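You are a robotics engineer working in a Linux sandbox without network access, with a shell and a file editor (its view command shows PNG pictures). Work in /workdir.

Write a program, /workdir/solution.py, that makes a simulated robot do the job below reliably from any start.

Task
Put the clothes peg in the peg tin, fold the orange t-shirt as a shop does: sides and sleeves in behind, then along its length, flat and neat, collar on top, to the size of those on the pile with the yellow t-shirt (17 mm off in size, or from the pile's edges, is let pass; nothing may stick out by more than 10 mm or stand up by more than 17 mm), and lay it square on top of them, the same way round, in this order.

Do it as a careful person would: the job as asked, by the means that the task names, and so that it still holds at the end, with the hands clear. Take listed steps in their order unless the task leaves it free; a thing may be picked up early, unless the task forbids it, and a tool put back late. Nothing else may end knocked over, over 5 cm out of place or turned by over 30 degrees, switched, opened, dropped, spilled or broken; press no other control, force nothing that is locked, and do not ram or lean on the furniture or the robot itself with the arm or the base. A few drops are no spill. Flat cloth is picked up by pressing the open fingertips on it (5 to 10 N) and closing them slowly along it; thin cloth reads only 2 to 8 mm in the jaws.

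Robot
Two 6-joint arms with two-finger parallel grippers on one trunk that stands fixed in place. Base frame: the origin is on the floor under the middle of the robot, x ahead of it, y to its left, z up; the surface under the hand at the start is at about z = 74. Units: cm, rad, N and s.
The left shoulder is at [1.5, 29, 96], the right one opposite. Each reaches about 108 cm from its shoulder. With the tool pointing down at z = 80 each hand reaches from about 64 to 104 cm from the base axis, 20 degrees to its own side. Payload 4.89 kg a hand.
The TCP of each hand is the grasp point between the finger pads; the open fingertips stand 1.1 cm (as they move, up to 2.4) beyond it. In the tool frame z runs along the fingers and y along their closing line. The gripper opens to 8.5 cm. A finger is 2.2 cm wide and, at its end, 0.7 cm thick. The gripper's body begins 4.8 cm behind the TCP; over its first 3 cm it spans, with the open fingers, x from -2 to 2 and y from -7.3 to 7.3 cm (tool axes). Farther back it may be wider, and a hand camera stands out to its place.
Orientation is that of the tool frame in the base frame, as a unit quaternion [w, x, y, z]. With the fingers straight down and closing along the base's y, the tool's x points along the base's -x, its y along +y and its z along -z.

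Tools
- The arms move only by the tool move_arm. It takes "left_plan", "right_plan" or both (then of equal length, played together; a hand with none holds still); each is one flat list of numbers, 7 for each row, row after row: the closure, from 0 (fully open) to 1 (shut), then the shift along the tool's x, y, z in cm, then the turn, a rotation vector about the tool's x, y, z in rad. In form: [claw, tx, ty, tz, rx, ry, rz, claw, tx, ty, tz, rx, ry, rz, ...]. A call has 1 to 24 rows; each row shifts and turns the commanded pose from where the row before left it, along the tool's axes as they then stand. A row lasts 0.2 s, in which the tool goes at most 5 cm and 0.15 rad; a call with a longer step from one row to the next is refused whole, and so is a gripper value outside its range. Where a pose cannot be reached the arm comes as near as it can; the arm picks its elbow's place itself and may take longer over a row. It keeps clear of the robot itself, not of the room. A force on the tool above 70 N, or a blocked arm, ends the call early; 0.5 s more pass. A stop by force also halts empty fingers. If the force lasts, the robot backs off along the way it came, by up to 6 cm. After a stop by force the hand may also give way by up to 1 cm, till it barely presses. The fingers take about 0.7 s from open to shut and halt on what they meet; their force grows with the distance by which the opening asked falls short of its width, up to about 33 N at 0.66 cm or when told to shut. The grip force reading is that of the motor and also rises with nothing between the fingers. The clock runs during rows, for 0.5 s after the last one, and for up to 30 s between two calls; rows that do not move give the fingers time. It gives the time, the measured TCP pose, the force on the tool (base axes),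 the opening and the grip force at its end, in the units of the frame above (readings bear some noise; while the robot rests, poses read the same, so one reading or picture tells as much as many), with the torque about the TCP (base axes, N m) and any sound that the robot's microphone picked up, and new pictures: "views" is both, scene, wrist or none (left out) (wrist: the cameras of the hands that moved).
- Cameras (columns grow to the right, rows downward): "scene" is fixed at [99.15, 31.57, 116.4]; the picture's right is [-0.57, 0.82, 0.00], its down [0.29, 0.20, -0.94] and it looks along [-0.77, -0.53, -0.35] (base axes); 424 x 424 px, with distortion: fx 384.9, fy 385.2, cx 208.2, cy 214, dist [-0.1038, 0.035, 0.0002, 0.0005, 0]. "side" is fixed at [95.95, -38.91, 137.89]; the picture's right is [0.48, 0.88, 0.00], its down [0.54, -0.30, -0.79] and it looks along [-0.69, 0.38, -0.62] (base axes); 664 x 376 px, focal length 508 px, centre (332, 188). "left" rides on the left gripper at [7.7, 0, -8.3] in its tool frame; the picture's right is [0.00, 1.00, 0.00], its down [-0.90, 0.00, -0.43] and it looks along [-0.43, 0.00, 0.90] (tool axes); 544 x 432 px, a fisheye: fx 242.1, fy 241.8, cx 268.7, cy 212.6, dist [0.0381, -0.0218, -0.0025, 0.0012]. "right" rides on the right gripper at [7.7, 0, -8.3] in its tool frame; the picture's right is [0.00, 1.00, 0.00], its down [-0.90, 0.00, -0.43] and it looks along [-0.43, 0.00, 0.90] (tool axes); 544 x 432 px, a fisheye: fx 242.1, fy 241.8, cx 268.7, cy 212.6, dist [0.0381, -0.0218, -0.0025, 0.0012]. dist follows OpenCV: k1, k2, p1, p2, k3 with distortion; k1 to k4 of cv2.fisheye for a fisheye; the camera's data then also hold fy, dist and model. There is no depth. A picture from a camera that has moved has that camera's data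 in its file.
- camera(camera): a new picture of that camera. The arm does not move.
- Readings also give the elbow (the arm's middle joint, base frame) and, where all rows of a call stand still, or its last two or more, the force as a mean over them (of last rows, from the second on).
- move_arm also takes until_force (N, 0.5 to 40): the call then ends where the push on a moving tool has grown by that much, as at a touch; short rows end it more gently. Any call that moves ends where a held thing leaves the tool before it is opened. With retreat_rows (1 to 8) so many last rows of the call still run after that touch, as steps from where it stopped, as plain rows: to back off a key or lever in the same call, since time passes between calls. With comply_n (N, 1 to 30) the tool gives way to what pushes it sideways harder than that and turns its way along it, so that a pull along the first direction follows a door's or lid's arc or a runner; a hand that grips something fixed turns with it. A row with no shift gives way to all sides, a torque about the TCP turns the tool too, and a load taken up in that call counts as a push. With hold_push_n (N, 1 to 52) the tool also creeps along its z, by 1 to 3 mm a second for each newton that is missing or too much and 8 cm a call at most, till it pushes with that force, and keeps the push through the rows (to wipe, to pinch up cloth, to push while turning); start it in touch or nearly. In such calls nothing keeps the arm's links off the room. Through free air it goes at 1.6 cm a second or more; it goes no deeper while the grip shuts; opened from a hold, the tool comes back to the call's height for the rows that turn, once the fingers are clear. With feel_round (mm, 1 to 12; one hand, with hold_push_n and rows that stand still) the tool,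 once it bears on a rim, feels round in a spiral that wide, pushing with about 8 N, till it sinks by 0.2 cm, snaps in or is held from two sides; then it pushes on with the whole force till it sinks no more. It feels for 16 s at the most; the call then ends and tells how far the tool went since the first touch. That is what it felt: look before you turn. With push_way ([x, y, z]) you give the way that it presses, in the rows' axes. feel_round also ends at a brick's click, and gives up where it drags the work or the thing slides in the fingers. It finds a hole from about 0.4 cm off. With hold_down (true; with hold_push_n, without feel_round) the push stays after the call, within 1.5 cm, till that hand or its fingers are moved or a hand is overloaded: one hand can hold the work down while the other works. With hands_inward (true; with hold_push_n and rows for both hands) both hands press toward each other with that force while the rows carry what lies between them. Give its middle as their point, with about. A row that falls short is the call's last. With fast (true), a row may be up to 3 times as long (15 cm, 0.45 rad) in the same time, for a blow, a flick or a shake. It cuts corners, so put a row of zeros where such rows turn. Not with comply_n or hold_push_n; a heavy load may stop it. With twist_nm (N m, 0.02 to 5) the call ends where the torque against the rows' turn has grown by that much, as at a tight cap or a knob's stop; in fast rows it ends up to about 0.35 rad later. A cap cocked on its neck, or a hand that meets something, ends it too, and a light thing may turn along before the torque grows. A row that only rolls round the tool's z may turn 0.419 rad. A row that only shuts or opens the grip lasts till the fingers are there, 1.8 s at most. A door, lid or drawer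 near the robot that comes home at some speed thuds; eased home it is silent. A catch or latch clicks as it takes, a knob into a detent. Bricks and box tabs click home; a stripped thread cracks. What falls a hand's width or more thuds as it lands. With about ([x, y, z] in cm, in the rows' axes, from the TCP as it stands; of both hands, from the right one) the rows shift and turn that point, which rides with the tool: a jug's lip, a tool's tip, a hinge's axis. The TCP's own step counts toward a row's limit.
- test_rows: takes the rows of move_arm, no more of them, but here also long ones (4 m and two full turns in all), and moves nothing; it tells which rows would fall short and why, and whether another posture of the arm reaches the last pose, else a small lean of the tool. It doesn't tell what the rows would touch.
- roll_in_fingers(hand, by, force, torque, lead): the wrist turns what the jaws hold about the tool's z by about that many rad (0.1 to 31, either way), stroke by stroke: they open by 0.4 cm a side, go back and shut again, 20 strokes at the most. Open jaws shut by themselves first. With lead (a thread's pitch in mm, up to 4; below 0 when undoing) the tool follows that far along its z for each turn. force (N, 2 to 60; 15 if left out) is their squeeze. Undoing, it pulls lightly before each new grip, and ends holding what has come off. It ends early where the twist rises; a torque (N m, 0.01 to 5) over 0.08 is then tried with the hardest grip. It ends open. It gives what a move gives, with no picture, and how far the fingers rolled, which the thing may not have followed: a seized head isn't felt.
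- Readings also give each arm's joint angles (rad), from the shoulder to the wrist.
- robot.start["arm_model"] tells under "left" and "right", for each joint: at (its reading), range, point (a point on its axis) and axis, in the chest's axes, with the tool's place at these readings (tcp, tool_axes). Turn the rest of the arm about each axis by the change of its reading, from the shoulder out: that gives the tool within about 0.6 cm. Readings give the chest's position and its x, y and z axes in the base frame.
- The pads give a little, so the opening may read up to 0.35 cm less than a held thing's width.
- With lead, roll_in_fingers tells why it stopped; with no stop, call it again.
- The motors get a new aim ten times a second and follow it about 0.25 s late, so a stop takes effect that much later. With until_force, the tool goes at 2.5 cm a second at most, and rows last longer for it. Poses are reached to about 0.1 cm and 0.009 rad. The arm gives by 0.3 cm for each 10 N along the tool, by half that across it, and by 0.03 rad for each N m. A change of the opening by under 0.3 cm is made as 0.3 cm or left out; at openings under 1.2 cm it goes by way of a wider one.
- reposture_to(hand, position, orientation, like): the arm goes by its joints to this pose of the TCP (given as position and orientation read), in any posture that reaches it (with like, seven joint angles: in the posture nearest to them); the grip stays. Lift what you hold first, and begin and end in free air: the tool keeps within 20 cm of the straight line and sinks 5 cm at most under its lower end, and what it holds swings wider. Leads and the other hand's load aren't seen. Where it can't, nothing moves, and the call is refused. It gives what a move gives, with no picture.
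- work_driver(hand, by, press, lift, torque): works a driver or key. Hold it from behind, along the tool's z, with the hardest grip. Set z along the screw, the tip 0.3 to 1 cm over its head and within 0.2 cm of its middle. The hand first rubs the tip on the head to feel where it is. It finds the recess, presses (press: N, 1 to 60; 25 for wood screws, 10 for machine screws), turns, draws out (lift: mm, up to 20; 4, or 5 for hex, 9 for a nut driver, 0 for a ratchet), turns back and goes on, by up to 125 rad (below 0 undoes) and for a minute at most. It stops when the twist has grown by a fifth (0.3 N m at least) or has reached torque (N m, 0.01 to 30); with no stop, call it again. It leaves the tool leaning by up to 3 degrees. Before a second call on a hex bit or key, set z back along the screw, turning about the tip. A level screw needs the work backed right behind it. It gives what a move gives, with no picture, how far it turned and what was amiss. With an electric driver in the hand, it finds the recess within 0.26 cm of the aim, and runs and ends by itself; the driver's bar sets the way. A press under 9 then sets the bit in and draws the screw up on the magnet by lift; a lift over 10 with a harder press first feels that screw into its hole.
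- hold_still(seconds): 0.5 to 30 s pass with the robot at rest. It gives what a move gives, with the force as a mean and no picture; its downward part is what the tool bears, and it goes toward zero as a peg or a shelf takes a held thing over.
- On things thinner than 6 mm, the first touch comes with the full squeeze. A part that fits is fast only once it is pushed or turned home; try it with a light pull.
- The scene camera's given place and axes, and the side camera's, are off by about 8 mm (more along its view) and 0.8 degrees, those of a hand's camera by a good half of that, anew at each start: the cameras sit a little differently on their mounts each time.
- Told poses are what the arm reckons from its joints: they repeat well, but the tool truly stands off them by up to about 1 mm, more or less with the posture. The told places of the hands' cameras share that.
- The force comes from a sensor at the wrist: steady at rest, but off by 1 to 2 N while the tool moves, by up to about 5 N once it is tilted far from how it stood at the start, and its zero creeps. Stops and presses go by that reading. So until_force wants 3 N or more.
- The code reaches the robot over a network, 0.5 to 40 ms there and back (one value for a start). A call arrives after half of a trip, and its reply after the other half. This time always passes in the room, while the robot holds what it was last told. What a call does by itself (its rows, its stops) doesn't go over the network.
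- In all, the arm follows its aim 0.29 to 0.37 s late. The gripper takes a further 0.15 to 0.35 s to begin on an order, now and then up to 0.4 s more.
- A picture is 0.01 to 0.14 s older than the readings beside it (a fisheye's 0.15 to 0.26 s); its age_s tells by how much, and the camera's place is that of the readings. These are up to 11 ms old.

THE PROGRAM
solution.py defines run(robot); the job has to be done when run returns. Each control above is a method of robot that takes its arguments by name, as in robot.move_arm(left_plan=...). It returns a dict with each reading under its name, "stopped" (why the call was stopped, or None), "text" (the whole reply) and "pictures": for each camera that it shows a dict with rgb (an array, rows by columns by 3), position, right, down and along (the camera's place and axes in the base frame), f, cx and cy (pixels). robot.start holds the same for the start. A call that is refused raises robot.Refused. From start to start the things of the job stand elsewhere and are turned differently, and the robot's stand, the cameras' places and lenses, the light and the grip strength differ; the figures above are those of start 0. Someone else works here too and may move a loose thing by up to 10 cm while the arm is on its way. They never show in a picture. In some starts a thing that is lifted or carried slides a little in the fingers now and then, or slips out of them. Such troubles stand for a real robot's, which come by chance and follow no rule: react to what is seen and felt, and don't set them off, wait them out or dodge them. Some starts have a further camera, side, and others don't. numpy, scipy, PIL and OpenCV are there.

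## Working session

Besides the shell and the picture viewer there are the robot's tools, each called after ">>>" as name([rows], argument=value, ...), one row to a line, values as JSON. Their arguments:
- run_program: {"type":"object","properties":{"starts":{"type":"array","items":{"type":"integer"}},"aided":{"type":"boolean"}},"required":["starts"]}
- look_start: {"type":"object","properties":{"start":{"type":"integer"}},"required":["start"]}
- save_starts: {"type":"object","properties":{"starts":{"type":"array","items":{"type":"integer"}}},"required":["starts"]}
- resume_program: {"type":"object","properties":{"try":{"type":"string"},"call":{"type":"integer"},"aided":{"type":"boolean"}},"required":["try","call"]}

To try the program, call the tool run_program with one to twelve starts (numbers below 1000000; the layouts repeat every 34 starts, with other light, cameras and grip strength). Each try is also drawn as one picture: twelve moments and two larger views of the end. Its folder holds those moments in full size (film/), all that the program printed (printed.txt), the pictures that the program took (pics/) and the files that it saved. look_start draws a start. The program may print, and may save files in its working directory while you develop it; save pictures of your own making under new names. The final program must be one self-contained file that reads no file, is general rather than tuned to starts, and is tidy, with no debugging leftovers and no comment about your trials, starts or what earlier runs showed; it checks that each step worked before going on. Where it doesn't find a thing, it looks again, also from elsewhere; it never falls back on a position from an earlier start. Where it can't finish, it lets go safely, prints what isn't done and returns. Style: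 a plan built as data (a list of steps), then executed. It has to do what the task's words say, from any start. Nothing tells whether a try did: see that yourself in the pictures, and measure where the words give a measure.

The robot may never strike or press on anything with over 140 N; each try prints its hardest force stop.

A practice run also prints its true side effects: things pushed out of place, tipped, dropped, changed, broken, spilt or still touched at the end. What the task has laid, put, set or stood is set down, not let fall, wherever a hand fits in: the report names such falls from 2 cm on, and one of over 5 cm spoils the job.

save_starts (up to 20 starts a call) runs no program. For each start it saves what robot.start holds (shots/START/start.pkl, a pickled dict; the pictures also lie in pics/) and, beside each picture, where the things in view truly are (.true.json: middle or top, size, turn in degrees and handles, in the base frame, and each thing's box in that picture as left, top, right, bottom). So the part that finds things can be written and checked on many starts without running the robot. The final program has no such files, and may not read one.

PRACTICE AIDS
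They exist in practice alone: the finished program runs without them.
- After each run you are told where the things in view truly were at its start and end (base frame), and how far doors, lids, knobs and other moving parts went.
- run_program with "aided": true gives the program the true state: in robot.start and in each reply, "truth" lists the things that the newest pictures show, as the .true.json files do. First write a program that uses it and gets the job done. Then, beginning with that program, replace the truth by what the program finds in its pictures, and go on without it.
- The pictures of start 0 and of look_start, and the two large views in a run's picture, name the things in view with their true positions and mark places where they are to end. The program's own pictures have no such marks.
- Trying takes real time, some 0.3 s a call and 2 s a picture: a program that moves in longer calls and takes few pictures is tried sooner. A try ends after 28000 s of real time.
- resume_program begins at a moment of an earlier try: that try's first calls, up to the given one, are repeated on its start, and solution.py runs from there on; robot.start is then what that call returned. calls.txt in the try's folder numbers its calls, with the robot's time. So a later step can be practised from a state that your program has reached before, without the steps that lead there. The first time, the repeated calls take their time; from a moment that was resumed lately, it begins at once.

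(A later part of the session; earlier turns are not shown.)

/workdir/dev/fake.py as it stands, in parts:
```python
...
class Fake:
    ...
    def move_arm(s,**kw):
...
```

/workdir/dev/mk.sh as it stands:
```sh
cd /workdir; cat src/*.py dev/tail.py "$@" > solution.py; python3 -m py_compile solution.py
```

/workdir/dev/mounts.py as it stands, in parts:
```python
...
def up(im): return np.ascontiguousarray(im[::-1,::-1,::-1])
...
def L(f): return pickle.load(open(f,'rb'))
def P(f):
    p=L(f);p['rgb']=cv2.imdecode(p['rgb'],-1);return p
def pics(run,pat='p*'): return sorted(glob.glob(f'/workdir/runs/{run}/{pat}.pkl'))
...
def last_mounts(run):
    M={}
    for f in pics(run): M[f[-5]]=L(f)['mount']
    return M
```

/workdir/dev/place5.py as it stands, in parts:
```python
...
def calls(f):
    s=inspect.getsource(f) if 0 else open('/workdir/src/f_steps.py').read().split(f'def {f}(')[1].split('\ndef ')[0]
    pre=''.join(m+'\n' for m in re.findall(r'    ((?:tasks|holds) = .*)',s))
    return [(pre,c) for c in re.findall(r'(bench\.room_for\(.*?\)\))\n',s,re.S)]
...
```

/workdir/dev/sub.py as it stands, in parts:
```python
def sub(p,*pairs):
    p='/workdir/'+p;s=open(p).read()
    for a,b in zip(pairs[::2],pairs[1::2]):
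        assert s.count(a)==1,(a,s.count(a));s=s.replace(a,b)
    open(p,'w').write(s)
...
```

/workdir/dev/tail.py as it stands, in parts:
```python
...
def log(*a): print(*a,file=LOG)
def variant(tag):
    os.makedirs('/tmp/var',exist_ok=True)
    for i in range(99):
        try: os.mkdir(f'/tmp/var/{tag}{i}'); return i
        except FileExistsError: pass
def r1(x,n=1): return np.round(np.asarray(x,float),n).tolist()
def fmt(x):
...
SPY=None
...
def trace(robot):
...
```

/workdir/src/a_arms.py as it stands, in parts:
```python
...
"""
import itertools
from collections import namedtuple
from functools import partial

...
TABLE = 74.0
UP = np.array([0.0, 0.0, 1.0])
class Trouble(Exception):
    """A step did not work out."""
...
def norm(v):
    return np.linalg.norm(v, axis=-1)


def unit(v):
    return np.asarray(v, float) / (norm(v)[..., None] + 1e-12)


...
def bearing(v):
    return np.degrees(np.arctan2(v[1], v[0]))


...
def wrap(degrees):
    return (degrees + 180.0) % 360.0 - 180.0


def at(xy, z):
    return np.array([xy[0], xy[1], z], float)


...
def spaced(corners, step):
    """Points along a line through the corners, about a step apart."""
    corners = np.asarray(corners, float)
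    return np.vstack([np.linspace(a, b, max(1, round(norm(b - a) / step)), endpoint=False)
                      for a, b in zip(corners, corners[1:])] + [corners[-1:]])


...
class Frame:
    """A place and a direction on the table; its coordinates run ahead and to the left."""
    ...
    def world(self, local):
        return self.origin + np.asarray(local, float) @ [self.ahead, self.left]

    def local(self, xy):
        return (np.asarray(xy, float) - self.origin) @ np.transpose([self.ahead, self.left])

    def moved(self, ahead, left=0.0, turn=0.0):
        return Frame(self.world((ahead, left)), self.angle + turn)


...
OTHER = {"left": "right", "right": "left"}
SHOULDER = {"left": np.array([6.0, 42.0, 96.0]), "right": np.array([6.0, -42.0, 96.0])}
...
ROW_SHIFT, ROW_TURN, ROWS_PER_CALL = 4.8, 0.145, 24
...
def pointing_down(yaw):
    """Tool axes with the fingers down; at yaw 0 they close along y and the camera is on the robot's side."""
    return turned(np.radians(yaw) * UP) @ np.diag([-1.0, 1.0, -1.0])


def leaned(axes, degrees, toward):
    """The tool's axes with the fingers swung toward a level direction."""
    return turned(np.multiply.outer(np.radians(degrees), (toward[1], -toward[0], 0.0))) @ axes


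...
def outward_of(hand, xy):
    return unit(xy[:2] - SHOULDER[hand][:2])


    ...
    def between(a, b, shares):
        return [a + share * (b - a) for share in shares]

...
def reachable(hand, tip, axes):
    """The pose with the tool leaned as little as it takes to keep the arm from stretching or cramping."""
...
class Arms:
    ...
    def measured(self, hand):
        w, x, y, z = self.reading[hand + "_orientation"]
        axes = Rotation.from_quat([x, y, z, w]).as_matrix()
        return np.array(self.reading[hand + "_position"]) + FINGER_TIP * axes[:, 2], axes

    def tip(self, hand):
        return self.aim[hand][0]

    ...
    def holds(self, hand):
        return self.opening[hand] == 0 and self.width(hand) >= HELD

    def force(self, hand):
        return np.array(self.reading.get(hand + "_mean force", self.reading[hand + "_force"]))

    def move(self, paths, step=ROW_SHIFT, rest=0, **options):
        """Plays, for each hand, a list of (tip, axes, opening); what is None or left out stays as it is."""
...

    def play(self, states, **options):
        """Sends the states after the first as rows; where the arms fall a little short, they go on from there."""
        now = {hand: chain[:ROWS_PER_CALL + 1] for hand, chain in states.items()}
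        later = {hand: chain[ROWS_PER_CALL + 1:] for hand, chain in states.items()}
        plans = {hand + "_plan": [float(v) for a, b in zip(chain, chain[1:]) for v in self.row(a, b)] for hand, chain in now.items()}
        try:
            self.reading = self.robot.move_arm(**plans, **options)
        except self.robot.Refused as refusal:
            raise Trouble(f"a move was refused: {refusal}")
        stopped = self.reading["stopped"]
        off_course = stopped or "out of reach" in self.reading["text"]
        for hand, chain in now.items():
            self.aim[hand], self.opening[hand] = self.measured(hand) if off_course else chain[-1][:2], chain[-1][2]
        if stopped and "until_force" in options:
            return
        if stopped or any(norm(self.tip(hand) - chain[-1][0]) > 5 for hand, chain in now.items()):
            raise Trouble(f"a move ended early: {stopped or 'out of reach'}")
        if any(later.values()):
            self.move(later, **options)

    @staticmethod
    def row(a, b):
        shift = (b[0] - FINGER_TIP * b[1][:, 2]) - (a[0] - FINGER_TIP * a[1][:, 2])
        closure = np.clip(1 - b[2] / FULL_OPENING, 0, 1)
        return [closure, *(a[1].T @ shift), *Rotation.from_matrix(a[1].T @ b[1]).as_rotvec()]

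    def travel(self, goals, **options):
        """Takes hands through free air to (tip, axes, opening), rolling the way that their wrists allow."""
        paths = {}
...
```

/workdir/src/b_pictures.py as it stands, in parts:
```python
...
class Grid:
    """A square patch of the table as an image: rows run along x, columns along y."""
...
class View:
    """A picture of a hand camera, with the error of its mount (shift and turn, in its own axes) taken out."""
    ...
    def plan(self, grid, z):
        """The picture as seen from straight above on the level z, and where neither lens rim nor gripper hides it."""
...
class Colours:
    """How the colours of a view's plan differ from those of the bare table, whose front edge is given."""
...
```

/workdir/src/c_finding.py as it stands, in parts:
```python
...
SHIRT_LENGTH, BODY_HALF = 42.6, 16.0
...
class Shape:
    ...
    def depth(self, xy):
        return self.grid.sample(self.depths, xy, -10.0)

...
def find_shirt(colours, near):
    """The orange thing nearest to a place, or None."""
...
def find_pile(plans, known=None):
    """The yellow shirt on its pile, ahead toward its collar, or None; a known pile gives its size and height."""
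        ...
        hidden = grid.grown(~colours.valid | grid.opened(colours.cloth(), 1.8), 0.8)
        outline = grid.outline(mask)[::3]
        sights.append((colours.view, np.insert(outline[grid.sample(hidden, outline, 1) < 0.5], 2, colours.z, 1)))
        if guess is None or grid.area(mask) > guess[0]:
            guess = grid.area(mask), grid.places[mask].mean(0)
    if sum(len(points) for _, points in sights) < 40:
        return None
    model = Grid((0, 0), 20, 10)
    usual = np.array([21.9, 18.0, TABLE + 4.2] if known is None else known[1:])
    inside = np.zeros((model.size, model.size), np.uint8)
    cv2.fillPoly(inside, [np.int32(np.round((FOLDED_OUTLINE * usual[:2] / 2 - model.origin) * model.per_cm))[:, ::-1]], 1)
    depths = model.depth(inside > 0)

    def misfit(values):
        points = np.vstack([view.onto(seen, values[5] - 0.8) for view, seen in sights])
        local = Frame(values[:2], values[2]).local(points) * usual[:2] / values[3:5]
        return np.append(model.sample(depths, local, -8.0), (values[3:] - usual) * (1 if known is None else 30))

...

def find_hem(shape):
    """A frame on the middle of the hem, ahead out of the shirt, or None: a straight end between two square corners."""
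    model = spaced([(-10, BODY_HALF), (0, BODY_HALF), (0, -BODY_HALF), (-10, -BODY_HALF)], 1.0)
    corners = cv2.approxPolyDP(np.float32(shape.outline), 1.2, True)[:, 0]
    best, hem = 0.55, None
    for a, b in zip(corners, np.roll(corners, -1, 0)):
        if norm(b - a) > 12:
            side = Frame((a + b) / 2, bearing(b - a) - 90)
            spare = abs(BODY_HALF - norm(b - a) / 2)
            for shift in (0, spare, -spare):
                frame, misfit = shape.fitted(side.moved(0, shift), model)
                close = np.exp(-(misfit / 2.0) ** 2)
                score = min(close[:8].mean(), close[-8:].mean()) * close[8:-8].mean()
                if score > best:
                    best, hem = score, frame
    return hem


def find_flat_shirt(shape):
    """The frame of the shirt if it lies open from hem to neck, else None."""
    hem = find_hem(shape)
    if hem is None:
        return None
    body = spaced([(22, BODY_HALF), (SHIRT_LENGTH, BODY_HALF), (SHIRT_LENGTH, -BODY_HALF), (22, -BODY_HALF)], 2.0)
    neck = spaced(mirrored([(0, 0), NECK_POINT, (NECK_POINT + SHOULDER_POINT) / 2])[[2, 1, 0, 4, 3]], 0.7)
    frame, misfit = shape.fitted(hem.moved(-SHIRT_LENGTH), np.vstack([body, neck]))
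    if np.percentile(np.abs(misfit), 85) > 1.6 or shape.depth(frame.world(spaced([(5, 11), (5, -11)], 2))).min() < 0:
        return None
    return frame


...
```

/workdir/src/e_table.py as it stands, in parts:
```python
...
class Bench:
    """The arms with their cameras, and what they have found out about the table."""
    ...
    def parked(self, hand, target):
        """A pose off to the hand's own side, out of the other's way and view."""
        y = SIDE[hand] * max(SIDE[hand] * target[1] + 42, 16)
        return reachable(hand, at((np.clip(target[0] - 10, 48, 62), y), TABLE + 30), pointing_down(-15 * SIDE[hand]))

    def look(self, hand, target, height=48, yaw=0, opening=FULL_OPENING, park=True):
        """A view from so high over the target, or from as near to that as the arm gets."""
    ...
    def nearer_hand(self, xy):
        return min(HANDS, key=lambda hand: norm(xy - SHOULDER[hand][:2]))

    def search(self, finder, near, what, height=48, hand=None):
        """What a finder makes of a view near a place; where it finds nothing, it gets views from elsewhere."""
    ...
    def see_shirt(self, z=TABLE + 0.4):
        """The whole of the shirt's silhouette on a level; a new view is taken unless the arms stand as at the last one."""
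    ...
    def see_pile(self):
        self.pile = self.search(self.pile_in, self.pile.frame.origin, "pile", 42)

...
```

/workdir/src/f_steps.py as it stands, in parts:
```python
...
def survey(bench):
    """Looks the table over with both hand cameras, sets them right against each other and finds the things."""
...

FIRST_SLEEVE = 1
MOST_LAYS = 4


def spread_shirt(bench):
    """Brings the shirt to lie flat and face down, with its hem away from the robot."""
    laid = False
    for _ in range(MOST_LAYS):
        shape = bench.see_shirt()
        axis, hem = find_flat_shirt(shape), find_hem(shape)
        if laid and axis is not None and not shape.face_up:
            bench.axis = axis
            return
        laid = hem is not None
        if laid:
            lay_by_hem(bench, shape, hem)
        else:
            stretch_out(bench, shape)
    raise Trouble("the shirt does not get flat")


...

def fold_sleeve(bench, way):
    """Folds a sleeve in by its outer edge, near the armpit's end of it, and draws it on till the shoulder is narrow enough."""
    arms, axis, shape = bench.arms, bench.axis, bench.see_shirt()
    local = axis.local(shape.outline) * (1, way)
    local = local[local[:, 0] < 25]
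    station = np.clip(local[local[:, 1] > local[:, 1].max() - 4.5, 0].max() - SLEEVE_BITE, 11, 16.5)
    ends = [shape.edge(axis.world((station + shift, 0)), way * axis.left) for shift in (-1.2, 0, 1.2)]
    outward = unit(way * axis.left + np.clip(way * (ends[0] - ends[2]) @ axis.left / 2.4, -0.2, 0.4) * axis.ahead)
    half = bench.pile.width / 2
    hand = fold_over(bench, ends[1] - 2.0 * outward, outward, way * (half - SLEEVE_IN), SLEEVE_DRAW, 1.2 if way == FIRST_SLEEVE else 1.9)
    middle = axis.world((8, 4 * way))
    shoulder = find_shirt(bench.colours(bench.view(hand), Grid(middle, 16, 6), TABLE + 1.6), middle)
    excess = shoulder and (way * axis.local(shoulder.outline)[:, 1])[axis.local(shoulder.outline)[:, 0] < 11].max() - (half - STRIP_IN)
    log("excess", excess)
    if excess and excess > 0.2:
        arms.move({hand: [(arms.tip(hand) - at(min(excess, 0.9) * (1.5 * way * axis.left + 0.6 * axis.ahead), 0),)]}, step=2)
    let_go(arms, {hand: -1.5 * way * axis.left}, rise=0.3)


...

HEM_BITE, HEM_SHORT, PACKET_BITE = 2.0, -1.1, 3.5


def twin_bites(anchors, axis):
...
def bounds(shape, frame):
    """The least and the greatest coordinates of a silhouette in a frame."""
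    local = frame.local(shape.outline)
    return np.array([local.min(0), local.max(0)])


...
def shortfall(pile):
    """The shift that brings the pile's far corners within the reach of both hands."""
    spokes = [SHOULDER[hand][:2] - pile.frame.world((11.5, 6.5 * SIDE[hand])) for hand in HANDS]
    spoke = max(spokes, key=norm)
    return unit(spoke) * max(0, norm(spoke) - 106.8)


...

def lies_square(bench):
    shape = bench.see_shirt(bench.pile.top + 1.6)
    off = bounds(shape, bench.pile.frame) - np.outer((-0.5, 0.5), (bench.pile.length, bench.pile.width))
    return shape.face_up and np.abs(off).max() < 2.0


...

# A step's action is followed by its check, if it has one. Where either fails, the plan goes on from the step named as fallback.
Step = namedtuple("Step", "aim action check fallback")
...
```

View /workdir/dev/m.jpg

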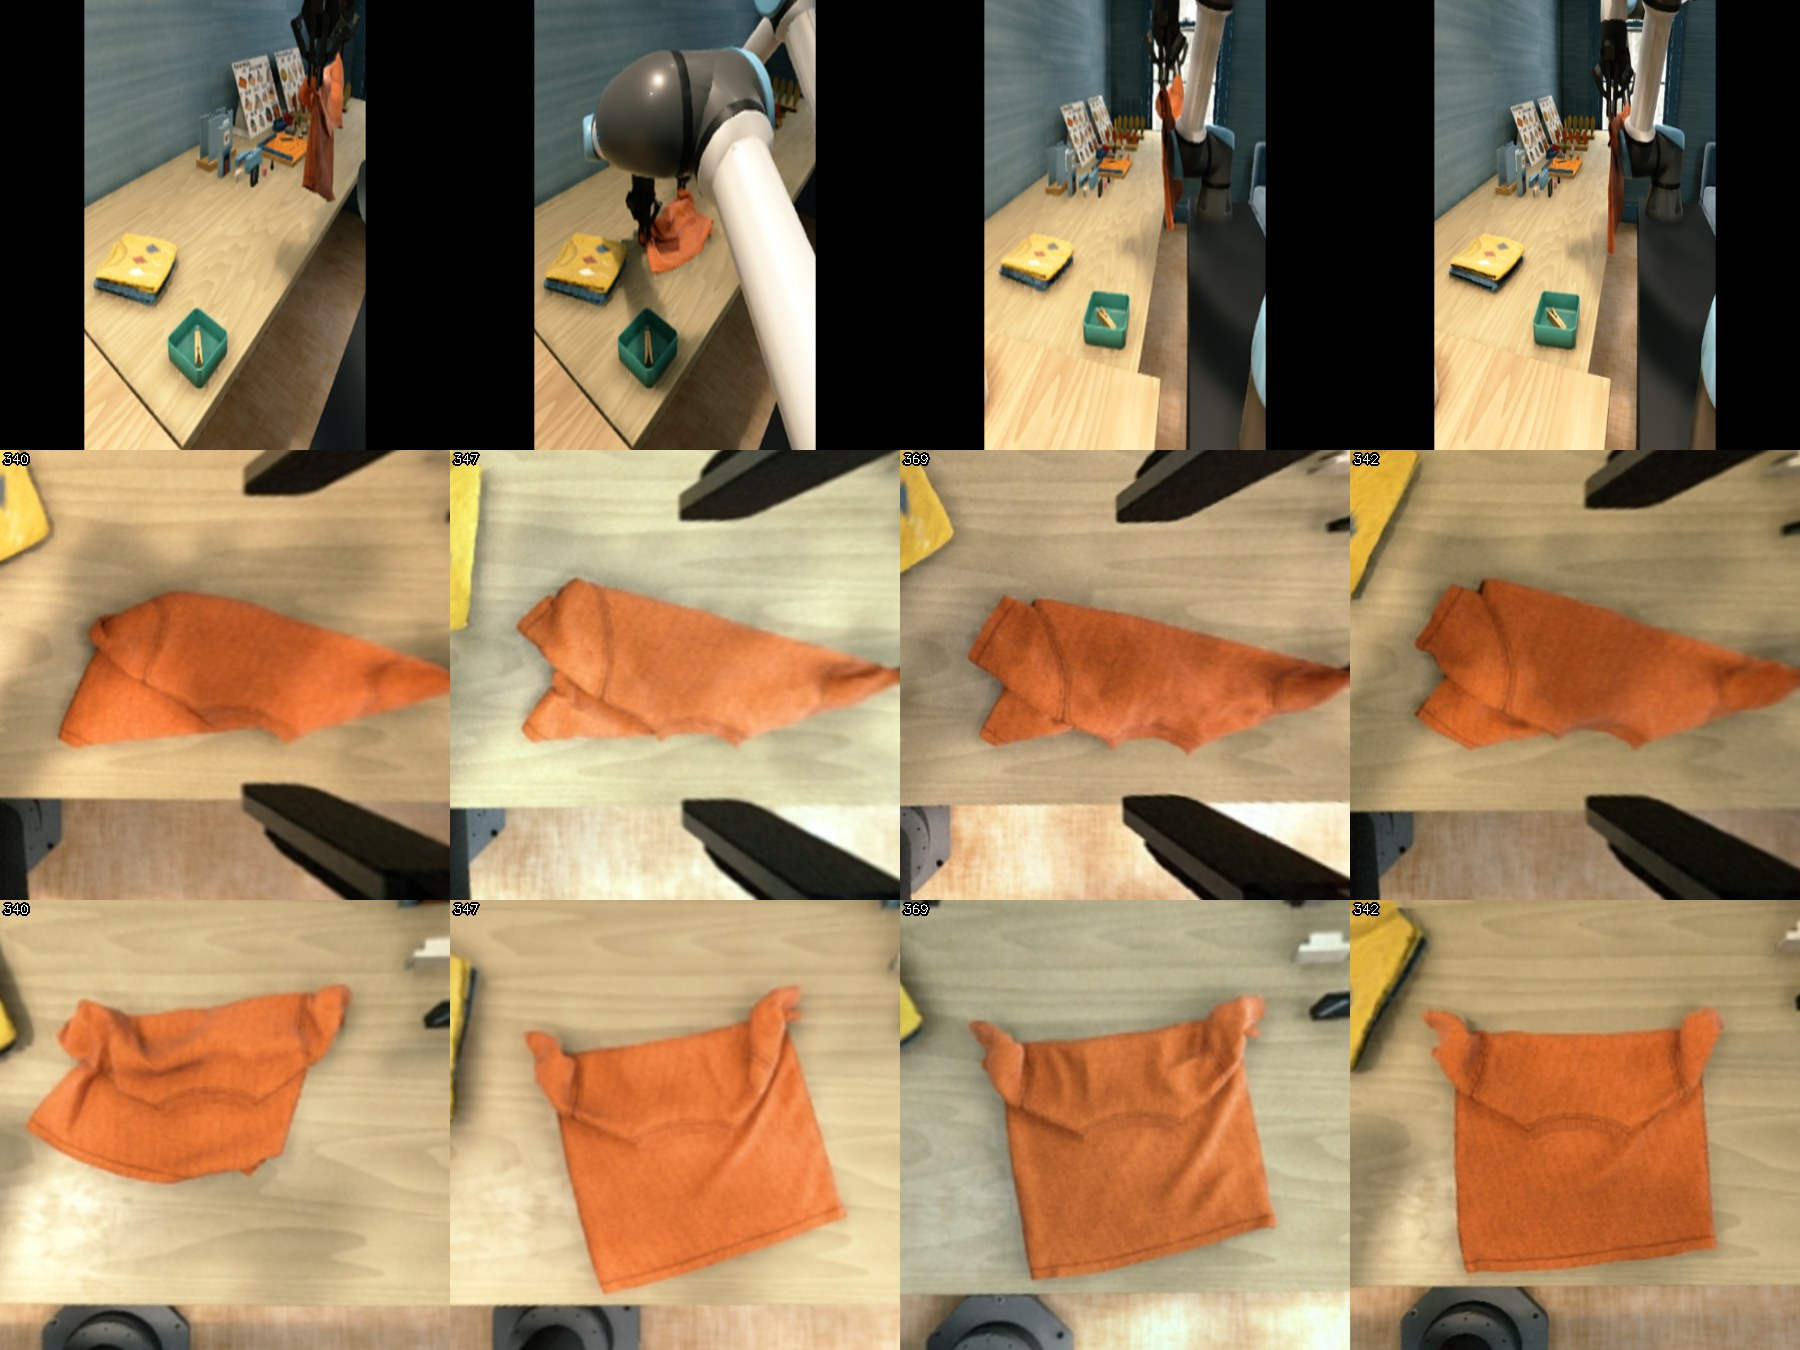

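```bash
cd /workdir; grep -h "out of reach\|left the tool\|blocked" runs/0[34]*/log.txt | cut -c1-220 | sed 's/TXT [0-9]* //' | sort | uniq -c | sort -rn | head -20; cat > dev/hemq.py <<'E'
exec(open('/workdir/dev/mounts.py').read())
out=[]
for d in sorted(glob.glob('/workdir/runs/03[79]_*')+glob.glob('/workdir/runs/04[016]_*')):
    run=d.split('/')[-1];row=[]
    for f in pics(run,'p*spread_shir_r*')[1:]:
        p=P(f);v=View(p,p['mount']);s=find_shirt(Colours(v,Frame(*p['edge']),Grid(p['shirt'],40,5),74.4),p['shirt'])
        if s is None: continue
        h=find_hem(s);a=find_flat_shirt(s)
        if h is None: row.append('--');continue
        row.append(f"{'F' if a else 'h'}{s.depth(h.world([(0,16),(0,-16)])).round(1)} {s.area:.0f}")
    print(run,*row)
E
python3 dev/hemq.py
```

```text
      3    TROUBLE in spread_shirt a move ended early: out of reach
      2 <run_path>.Trouble: a move ended early: out of reach
      2     raise Trouble(f"a move ended early: {self.reading['stopped'] or 'out of reach'}")
      2      TROUBLE in stretch_out a move ended early: out of reach
      1 stopped in row 6 (right hand): the held thing left the tool; the commanded pose is now the measured one
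      1 stopped in row 4 (right hand): the held thing left the tool; the commanded pose is now the measured one
      1 right hand out of reach, approached as far as the arm can: row 3 (row 3: the arm would meet the other arm; short by 0.6 cm and 0.0 rad)
      1 right hand out of reach, approached as far as the arm can: row 2 (row 2: the arm would meet the other arm; short by 0.4 cm and 0.0 rad)
      1 right hand out of reach, approached as far as the arm can: row 15 (row 15: the arm would meet the other arm; short by 2.1 cm and 0.0 rad)
      1 right hand out of reach, approached as far as the arm can: row 13 (row 13: the arm would meet the other arm; short by 0.7 cm and 0.017 rad)
      1 left hand out of reach, approached as far as the arm can: row 2 (row 2: the arm would meet the other arm; short by 2.1 cm and 0.0 rad)
      1 left hand out of reach, approached as far as the arm can: row 15 (row 15: the arm would meet the other arm; short by 3.0 cm and 0.07 rad)
      1 left hand out of reach, approached as far as the arm can: row 13 (row 13: the arm would meet the other arm; short by 1.0 cm and 0.035 rad)
      1    TROUBLE in spread_shirt a move ended early: stopped in row 6 (right hand): the held thing left the tool; the commanded pose is now the measured one
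      1    TROUBLE in pinch a move ended early: out of reach
      1    TROUBLE in lay_on_pile1 a move ended early: out of reach
      1    TROUBLE in lay_on_pile a move ended early: stopped in row 4 (right hand): the held thing left the tool; the commanded pose is now the measured one
      1      TROUBLE in stretch_out a move ended early: stopped in row 6 (right hand): the held thing left the tool; the commanded pose is now the measured one
      1      TROUBLE in let_go a move ended early: stopped in row 4 (right hand): the held thing left the tool; the commanded pose is now the measured one
      1      TROUBLE in let_go a move ended early: out of reach
037_start205 h[-0.4 -0.6] 975 F[-0.2 -0.6] 1421
037_start207 h[-0.5 -0.7] 979 F[-0.7 -1.2] 1377 F[ 0.1 -0.6] 1390 F[ 0.2 -0.4] 1409 F[-0.  -0.5] 1388 -- h[-2.1 -1.8] 823 -- -- -- -- -- -- -- -- -- -- -- -- -- --
037_start208 h[-0.7 -0.4] 975 F[-0.7 -0.8] 1394
037_start214 h[-0.6 -0.8] 987 F[-0.2 -0.7] 1446 -- -- -- -- -- -- -- -- --
039_start241 h[-0.5 -0.6] 973 F[-0.6 -0.8] 1394
039_start246 h[-0.4 -0.9] 966 F[-0.5 -0.3] 1433
039_start257 h[-0.6 -0.8] 961 F[-0.3 -1.2] 1440
039_start264 h[-0.5 -0.7] 970 F[-0.3 -0.7] 1433
039_start268
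039_start271 h[-0.6 -0.5] 1013 F[-0.7 -1. ] 1469
040_start280 h[-0.5 -0.7] 968 F[-0.7 -0.2] 1442
040_start286 h[-0.5 -0.7] 970 F[-0.3 -0.6] 1365
040_start288 h[-0.6 -0.7] 992
040_start293 h[-0.6 -0.6] 1006 F[-0.8 -0.4] 1385
040_start302 h[-0.7 -0.4] 982 F[-0.4 -0.6] 1443
040_start304 h[-0.8 -0.8] 978 F[-0.2 -0.4] 1425
041_start315 h[-0.6 -0.6] 945 F[-0.9 -1.4] 1356
041_start317 h[-0.7 -0.6] 964 F[-0.7 -0.7] 1390
041_start322 -- h[-0.4 -0.3] 984 F[-0.3 -0.3] 1393
041_start325 h[-0.5 -0.4] 982 F[-0.2 -0.3] 1463
041_start327 h[-0.5 -0.8] 985 F[-0.3 -0.2] 1368
041_start335 h[-1.3 -0.5] 978 F[-0.5 -1. ] 1448
046_start340 h[-3.1 -2.6] 690 F[-0.8 -1.6] 1389
046_start342 h[-0.4 -0.7] 976 F[-0.1 -0.4] 1429
046_start345 h[-0.9 -0.6] 975 F[-0.7 -0.9] 1445
046_start346 h[-0.5 -0.7] 973 F[-0.2 -0.4] 1441
046_start347 h[-0.4 -0.6] 966 F[-0.8 -0.5] 1396
046_start352 h[-0.8 -0.7] 960 F[-0.7 -0.7] 1353
046_start355 h[-0.5 -0.4] 993 F[-0.5 -0.4] 1499
046_start360 h[-0.2 -0.3] 943 F[-0.6 -0.8] 1440
046_start361
046_start365 h[-0.6 -0.5] 964 F[-0.  -0.8] 1417
046_start368 h[-0.6 -0.7] 958 F[-0.5 -0.8] 1443
046_start369 h[-0.5 -1. ] 941 F[-1.1 -0.6] 1324
```

```bash
cd /workdir; cat dev/sub.py; grep -h -B3 -A3 "row 6 (right hand): the held" runs/0[34]*/log.txt | cut -c1-200 | head -20; python3 - <<'E'
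import pickle,glob
import sys
sys.path.insert(0,'dev')
exec(open('/workdir/dev/mounts.py').read())
p=L(pics('046_start355')[-1]);
for k in ('folded yellow t-shirt','folded blue t-shirt','orange t-shirt'): print(p['truth'][k])
E
```

```text
def sub(p,*pairs):
    p='/workdir/'+p;s=open(p).read()
    for a,b in zip(pairs[::2],pairs[1::2]):
        assert s.count(a)==1,(a,s.count(a));s=s.replace(a,b)
    open(p,'w').write(s)
def between(p,a,b,new):
    p='/workdir/'+p;s=open(p).read();i=s.index(a);j=s.index(b,i) if b else len(s);open(p,'w').write(s[:i]+new+s[j:])
       easiest_axes -> {r:yaw-9,lean40}
TXT 159 stopped in row 4 (right hand): the force on the tool changed by as much as was asked; the commanded pose now lies on the row's line, as far along as the tool got
         l:z103.9 w4.24 r:z77.5 w0.11 T[[99.0,15.3,74.6],[97.4,2.0,79.9],[92.5,6.8,79.4],[90.1,-3.0,80.3]] n[100.6,3.5,78.3] top81.4 o0.29
TXT 164 stopped in row 6 (right hand): the held thing left the tool; the commanded pose is now the measured one
     TROUBLE in stretch_out a move ended early: stopped in row 6 (right hand): the held thing left the tool; the commanded pose is now the measured one
   TROUBLE in spread_shirt a move ended early: stopped in row 6 (right hand): the held thing left the tool; the commanded pose is now the measured one
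[164] 322.7s set_down
  [164] 322.7s let_go {l:(0 0)} 4.20
       l:z110.9 w4.24 r:z109.9 w0.0 T[[98.9,15.5,74.2],[98.5,2.0,79.0],[98.6,-3.8,78.2],[92.1,-5.7,80.1]] n[94.9,-8.9,79.6] top83.2 o0.28
{'name': 'folded yellow t-shirt', 'centre': [79.7, 18.7, 77.1], 'size': [18.9, 22.9, 2.1], 'yaw': -77.0, 'tilt': 0, 'foot_top_z': [76.1, 78.2]}
{'name': 'folded blue t-shirt', 'centre': [80.6, 19.8, 75.0], 'size': [18.9, 22.9, 2.1], 'yaw': -80.0, 'tilt': 0, 'foot_top_z': [73.8, 76.2]}
{'name': 'orange t-shirt', 'centre': [78.2, 19.0, 79.7], 'corners': [[67.3, 24.1, 79.0], [71.2, 8.9, 79.8], [90.3, 13.3, 78.9], [84.6, 29.7, 78.3]], 'top_z': 82.3, 'own_corners': [[85.9, 26.2, 80.1], [86.8, 19.3, 80.0], [78.9, 23.6, 80.4], [81.2, 12.2, 78.9]], 'lies_open': 0.25, 'neck': [88.2, 21.9, 78.4]}
```

```bash
cd /workdir; cp -r src dev/src_old3; python3 - <<'E'
import sys;sys.path.insert(0,'dev')
from sub import *
sub('src/a_arms.py','import itertools\n','import itertools\nimport re\n')
between('src/a_arms.py','    def play(self','    @staticmethod','''    def play(self, states, patience=3, **options):
        """Sends the states after the first as rows; where a call ends early for a harmless reason, the arms go on from there."""
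        done = min(ROWS_PER_CALL, *(len(chain) - 1 for chain in states.values()))
        plans = {hand + "_plan": [float(v) for a, b in zip(chain, chain[1:done + 1]) for v in self.row(a, b)]
                 for hand, chain in states.items()}
        try:
            self.reading = self.robot.move_arm(**plans, **options)
        except self.robot.Refused as refusal:
            raise Trouble(f"a move was refused: {refusal}")
        stopped = self.reading["stopped"]
        early = re.search(r"(stopped in|out of reach).*?row (\\d+)", self.reading["text"])
        if early:
            done, patience = min(done, int(early[2])), patience - 1
        for hand, chain in states.items():
            self.aim[hand], self.opening[hand] = self.measured(hand) if stopped or early else chain[done][:2], chain[done][2]
        if stopped and "until_force" in options:
            return
        nothing_lost = all(self.opening[hand] > 0 or self.holds(hand) for hand in states)
        if stopped and not ("left the tool" in stopped and nothing_lost):
            raise Trouble(f"a move ended early: {stopped}")
        if patience < 0 or any(norm(self.tip(hand) - chain[done][0]) > 5 for hand, chain in states.items()):
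            raise Trouble("the arms do not get where they should")
        later = {hand: chain[done + 1:] for hand, chain in states.items()}
        if any(later.values()):
            self.move(later, patience=patience, **options)

''')
sub('src/c_finding.py','(values[3:] - usual) * (1 if known is None else 30))','(values[3:] - usual) * (firmness if known is None else 30))',
 '''    usual = np.array([21.9, 18.0, TABLE + 4.2] if known is None else known[1:])
''','''    usual, firmness = np.array([21.8, 17.9, TABLE + 3.9] if known is None else known[1:]), np.array([3, 3, 12])
''',
'''                if score > best:
                    best, hem = score, frame''','''                if score > best and has_corners(shape, frame, 2.0):
                    best, hem = score, frame''',
'''def find_hem(shape):''','''def has_corners(shape, hem, slack):
    return shape.depth(hem.world([(0, BODY_HALF), (0, -BODY_HALF)])).min() > -slack


def find_hem(shape):''',
'''    if np.percentile(np.abs(misfit), 85) > 1.6 or shape.depth(frame.world(spaced([(5, 11), (5, -11)], 2))).min() < 0:
        return None
    return frame''','''    has_shoulders = shape.depth(frame.world(spaced([(5, 11), (5, -11)], 2))).min() > 0
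    fits = np.percentile(np.abs(misfit), 85) < 1.6
    return frame if fits and has_shoulders and has_corners(shape, frame.moved(SHIRT_LENGTH), 3.0) else None''')
sub('src/f_steps.py','''    laid = False
''','''    lays = 0
''','if laid and axis','if lays and axis','''        laid = hem is not None
        if laid:''','''        lays = lays + 1 if hem is not None and lays < 2 else 0
        if lays:''','''FIRST_SLEEVE = 1
MOST_LAYS = 4


''','','range(MOST_LAYS)','range(7)','1.2 if way == FIRST_SLEEVE else 1.9','height','def fold_sleeve(bench, way):','def fold_sleeve(bench, way, height):','''    log("excess", excess)
''','')
between('src/f_steps.py',"# A step's action is followed",None,'''# A step's action is followed by its check, if it has one. Each time that either fails, the next of the step's remedies
# names the step to go on from; when none is left, the plan is given up.
Step = namedtuple("Step", "aim action check remedies")
AGAIN = None
SPREAD = "spread the shirt face down"
PLAN = [
    Step("find the things on the table", survey, None, [AGAIN]),
    Step("put the peg in the tin", put_peg_in_tin, peg_is_in_tin, [AGAIN] * 5),
    Step(SPREAD, spread_shirt, None, [AGAIN]),
    Step("fold the right side in", partial(fold_side, way=-1), partial(side_is_in, way=-1), [AGAIN, SPREAD]),
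    Step("fold the left side in", partial(fold_side, way=1), partial(side_is_in, way=1), [AGAIN, SPREAD]),
    Step("fold the left sleeve in", partial(fold_sleeve, way=1, height=1.2), partial(sleeve_is_in, way=1), [AGAIN, SPREAD]),
    Step("fold the right sleeve in", partial(fold_sleeve, way=-1, height=1.9), partial(sleeve_is_in, way=-1), [AGAIN, SPREAD]),
    Step("fold the shirt along its length", fold_length, has_pile_size, [SPREAD]),
    Step("bring the pile within reach", draw_pile_near, pile_in_reach, [AGAIN] * 3),
    Step("lay the shirt on the pile", lay_on_pile, lies_on_pile, [SPREAD]),
    Step("have the shirt lie flat and square", pat_flat, lies_square, []),
]
CLEARING_UP = [
    Step("leave the pile where it stood", put_pile_back, pile_is_home, [AGAIN] * 2),
]


def succeeds(bench, aim, action, check=None):
    """Does an action and checks it; one that only missed its hold is repeated at once."""
    for _ in range(3):
        try:
            action(bench)
            if check and not check(bench):
                raise Trouble("the result is not as it should be")
            return True
        except Trouble as trouble:
            print(f"Could not {aim}: {trouble}.")
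            if not isinstance(trouble, Missed):
                break
    return False


def carry_out(bench, plan):
    """Goes through the steps of a plan; gives the aims that it did not get to."""
    aims, remedies = [step.aim for step in plan], [list(step.remedies) for step in plan]
    index = 0
    while index < len(plan):
        aim, action, check, _ = plan[index]
        if succeeds(bench, aim, action, check):
            index += 1
            continue
        succeeds(bench, "set down what the hands hold", set_down)
        if not remedies[index]:
            break
        index = aims.index(remedies[index].pop(0) or aim)
    return aims[index:]


def run(robot):
    bench = Bench(robot)
    undone = carry_out(bench, PLAN) + carry_out(bench, CLEARING_UP)
    print("Not done: " + "; ".join(undone) + "." if undone else "Done.")
''')
sub('src/f_steps.py','''

HEM_BITE, HEM_SHORT''','''

side_is_in = partial(folded_in, stations=(38, 40), spare=1.2)
sleeve_is_in = partial(folded_in, stations=range(5, 40, 2), spare=2.0)


HEM_BITE, HEM_SHORT''','''def lies_square(bench):
    shape = bench.see_shirt(bench.pile.top + 1.6)
    off = bounds(shape, bench.pile.frame) - np.outer((-0.5, 0.5), (bench.pile.length, bench.pile.width))
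    return shape.face_up and np.abs(off).max() < 2.0
''','''def on_pile_within(bench, slack):
    """Whether the shirt lies face up with each of its edges so near to the pile's."""
    shape = bench.see_shirt(bench.pile.top + 1.6)
    off = bounds(shape, bench.pile.frame) - np.outer((-0.5, 0.5), (bench.pile.length, bench.pile.width))
    return shape.face_up and np.abs(off).max() < slack


lies_on_pile = partial(on_pile_within, slack=6.0)
lies_square = partial(on_pile_within, slack=2.0)
''')
E
cat >> dev/hemq.py <<'E'
E
sed -i 's/{s.depth(h.world(\[(0,16),(0,-16)\])).round(1)}/{s.depth((a.moved(42.6) if a else h).world([(0,16),(0,-16)])).round(1)}/' dev/hemq.py; python3 dev/hemq.py | cut -c1-110
cat > dev/pileq.py <<'E'
exec(open('/workdir/dev/mounts.py').read())
for d in sorted(glob.glob('/workdir/runs/046_*')):
    run=d.split('/')[-1];fs=pics(run);M=last_mounts(run);p=L(fs[10]);E=Frame(*p['edge'])
    vs=[View(P(f),M[f[-5]]) for f in pics(run,'p*survey*')[-6:-2]];g=Grid(E.world((25,15)),42,4)
    r=find_pile([Colours(v,E,g,77.4) for v in vs]);t=p['truth']['folded yellow t-shirt'];b=p['truth']['folded blue t-shirt']
    print(run,r and (r.frame.origin-t['centre'][:2]),r and round(wrap(r.frame.angle-t['yaw']-90),1),r and np.array(r[1:]),'blue',r.frame.local(b['centre'][:2])-r.frame.local(t['centre'][:2]),b['yaw']-t['yaw'])
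E
python3 dev/pileq.py
```

```text
037_start205 h[-0.4 -0.6] 975 F[-0.2 -0.8] 1421
037_start207 h[-0.5 -0.7] 979 F[-0.8 -1.6] 1377 F[-0.2 -1. ] 1390 F[-0.1 -1.3] 1409 F[-0.2 -1.1] 1388 -- h[-1.
037_start208 h[-0.7 -0.4] 975 F[-0.9 -0.9] 1394
037_start214 h[-0.6 -0.8] 987 F[-0.3 -0.9] 1446 -- -- -- -- -- -- -- -- --
039_start241 h[-0.5 -0.6] 973 F[-0.6 -1. ] 1394
039_start246 h[-0.4 -0.9] 966 F[-0.7 -0.4] 1433
039_start257 h[-0.6 -0.8] 961 F[-0.6 -1.6] 1440
039_start264 h[-0.5 -0.7] 970 F[-0.4 -1. ] 1433
039_start268
039_start271 h[-0.6 -0.5] 1013 F[-0.8 -1.2] 1469
040_start280 h[-0.5 -0.7] 968 F[-0.9 -0.4] 1442
040_start286 h[-0.5 -0.7] 970 F[-0.8 -1.2] 1365
040_start288 h[-0.6 -0.7] 992
040_start293 h[-0.6 -0.6] 1006 F[-0.8 -0.5] 1385
040_start302 h[-0.7 -0.4] 982 F[-0.8 -0.7] 1443
040_start304 h[-0.8 -0.8] 978 F[-0.2 -0.3] 1425
041_start315 h[-0.6 -0.6] 945 F[-0.7 -1.8] 1356
041_start317 h[-0.7 -0.6] 964 F[-0.6 -1. ] 1390
041_start322 -- h[-0.4 -0.3] 984 F[-0.4 -0.8] 1393
041_start325 h[-0.5 -0.4] 982 F[-0.4 -0.5] 1463
041_start327 h[-0.5 -0.8] 985 F[-0.5 -0.4] 1368
041_start335 h[-1.3 -0.5] 978 F[-0.7 -1.1] 1448
046_start340 -- h[-0.8 -1.6] 1389
046_start342 h[-0.4 -0.7] 976 F[-0.3 -0.8] 1429
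046_start345 h[-0.9 -0.6] 975 F[-0.9 -1.2] 1445
046_start346 h[-0.5 -0.7] 973 F[-0.4 -0.9] 1441
046_start347 h[-0.4 -0.6] 966 F[-0.7 -0.6] 1396
046_start352 h[-0.8 -0.7] 960 F[-0.7 -0.9] 1353
046_start355 h[-0.5 -0.4] 993 F[-0.8 -0.7] 1499
046_start360 h[-0.2 -0.3] 943 F[-0.5 -1.3] 1440
046_start361
046_start365 h[-0.6 -0.5] 964 F[-1.2 -1.5] 1417
046_start368 h[-0.6 -0.7] 958 F[-0.8 -1. ] 1443
046_start369 h[-0.5 -1. ] 941 F[-1.9 -1.7] 1324
046_start340 [ 0.32 -0.32] 0.5 [21.8  17.1  77.81] blue [1.02 0.3 ] -3.0
046_start342 [-0.14 -0.01] 0.9 [21.73 17.91 77.67] blue [0.66 0.73] -2.0
046_start345 [0.02 0.1 ] 0.7 [21.51 17.97 77.9 ] blue [ 1.04 -0.13] -2.0
046_start346 [-0.09 -0.  ] 1.0 [21.54 17.79 77.75] blue [0.94 0.36] -2.0
046_start347 [-0.08  0.07] 0.2 [21.57 17.6  77.83] blue [ 1.   -0.03] -3.0
046_start352 [-0.41  0.06] 1.0 [21.78 17.44 77.91] blue [0.89 0.23] -2.0
046_start355 [-0.18 -0.14] 0.7 [21.73 17.38 77.91] blue [1.3  0.98] -2.0
046_start360 [-0.14 -0.52] 1.2 [21.51 17.3  77.9 ] blue [0.7  0.12] -2.0
046_start361 [ 0.06 -0.27] 0.6 [21.63 17.53 77.61] blue [ 1.04 -0.27] -2.0
046_start365 [0.41 0.37] 0.1 [22.33 17.53 77.45] blue [0.63 0.81] -2.0
046_start368 [-0.16 -0.43] 0.3 [21.57 17.4  77.81] blue [1.18 0.65] -3.0
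046_start369 [-0.67 -0.23] 1.6 [21.37 17.24 77.71] blue [0.77 0.12] -2.0
```

```bash
cd /workdir; cat > dev/x18.py <<'E'
def ptruth(b,tag):
    b.look(b.nearer_hand(b.pile.frame.origin),b.pile.frame.origin,40);T=SPY.truth
    m=tag+' '+' '.join(f"{k.split()[1]} {T[k]['centre']} {T[k]['yaw']} t{T[k]['tilt']}" for k in('folded yellow t-shirt','folded blue t-shirt'))
    print(m);log(m)
def drag_pile(bench, shift, push):
    arms, pile = bench.arms, bench.pile
    hand = bench.nearer_hand(pile.frame.origin)
    spot = pile.frame.origin + unit(shift) * np.clip(norm(pile.frame.origin - SHOULDER[hand][:2]) - 96, 1, 8)
    tip, axes = reachable(hand, at(spot, pile.top + 3), pointing_down(bearing(outward_of(hand, spot))))
    arms.travel({hand: (*reachable(hand, tip + 4 * UP, axes), 7.0), OTHER[hand]: bench.parked(OTHER[hand], spot)})
    arms.move({hand: [(tip, axes)]},rest=1)
    f0=arms.force(hand)
    arms.move({hand: [(at(spot, pile.top - 2.5),)]}, step=0.5, until_force=push)
    arms.move({hand: [()]},rest=2);log('touch',fmt(axes),r1(arms.tip(hand)),r1(arms.force(hand)-f0))
    for _ in range(3):
        arms.move({hand: [(arms.tip(hand) + at(shift/3, 0),)]}, step=0.8);log('drag',r1(arms.force(hand)-f0))
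    arms.move({hand: [(arms.tip(hand) + 8 * UP,)]})
    bench.pile = pile._replace(frame=Frame(pile.frame.origin + shift, pile.frame.angle))
def push_pile(bench, shift):
    arms, pile, way = bench.arms, bench.pile, unit(shift)
    half = np.array([pile.length, pile.width]) / 2
    ray = pile.frame.local(pile.frame.origin - way) / half
    face = np.argmax(np.abs(ray))
    inward = -np.sign(ray[face]) * (pile.frame.ahead, pile.frame.left)[face]
    contact = pile.frame.world(np.clip(ray / abs(ray[face]), *np.where(np.arange(2) == face, [[-1], [1]], [[-0.55], [0.55]])) * half) - 1.2 * inward
    hand = bench.nearer_hand(contact)
    axes = leaned(pointing_down(bearing(inward)), 25, inward)
    def pose(offset, height):
        return reachable(hand, at(contact + offset, TABLE + height), axes)
    arms.travel({hand: (*pose(-3 * inward, 14), 4.5), OTHER[hand]: bench.parked(OTHER[hand], pile.frame.origin)})
    arms.move({hand: [pose(-3 * inward, 7)]})
    arms.move({hand: [pose(-3 * inward, 0.2), pose(0, 0.2), pose(shift, 0.2)]}, until_force=12)
    arms.move({hand: [reachable(hand, arms.tip(hand) + at(-2.5 * inward, height), axes) for height in (0, 12)]})
    bench.pile = pile._replace(frame=Frame(pile.frame.origin + shift, pile.frame.angle))
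@guarded
def run(robot):
    b=Bench(trace(robot));survey(b);k=variant('p47_%d_'%round(b.pile.frame.origin[1]/8));print('variant',k)
    ptruth(b,'start');b.see_pile();home=b.pile.frame;s=shortfall(b.pile);s=s+2*unit(s);print('shift',r1(s))
    drag_pile(b,s,(5,11)[k%2]);ptruth(b,'dragged');b.see_pile();print('left',r1(shortfall(b.pile)))
    push_pile(b,home.origin-b.pile.frame.origin);ptruth(b,'pushed')
E
sh dev/mk.sh dev/x18.py; python3 dev/place5.py 046_start360 2>&1 | tail -3
```

```text
20 [ 78. -19.]-70 [ 55. -36.]0 [ 69. -52.]50 [[(0, 32), (8, 20)], [(0, 32), (0, 0)]] 1.8
```

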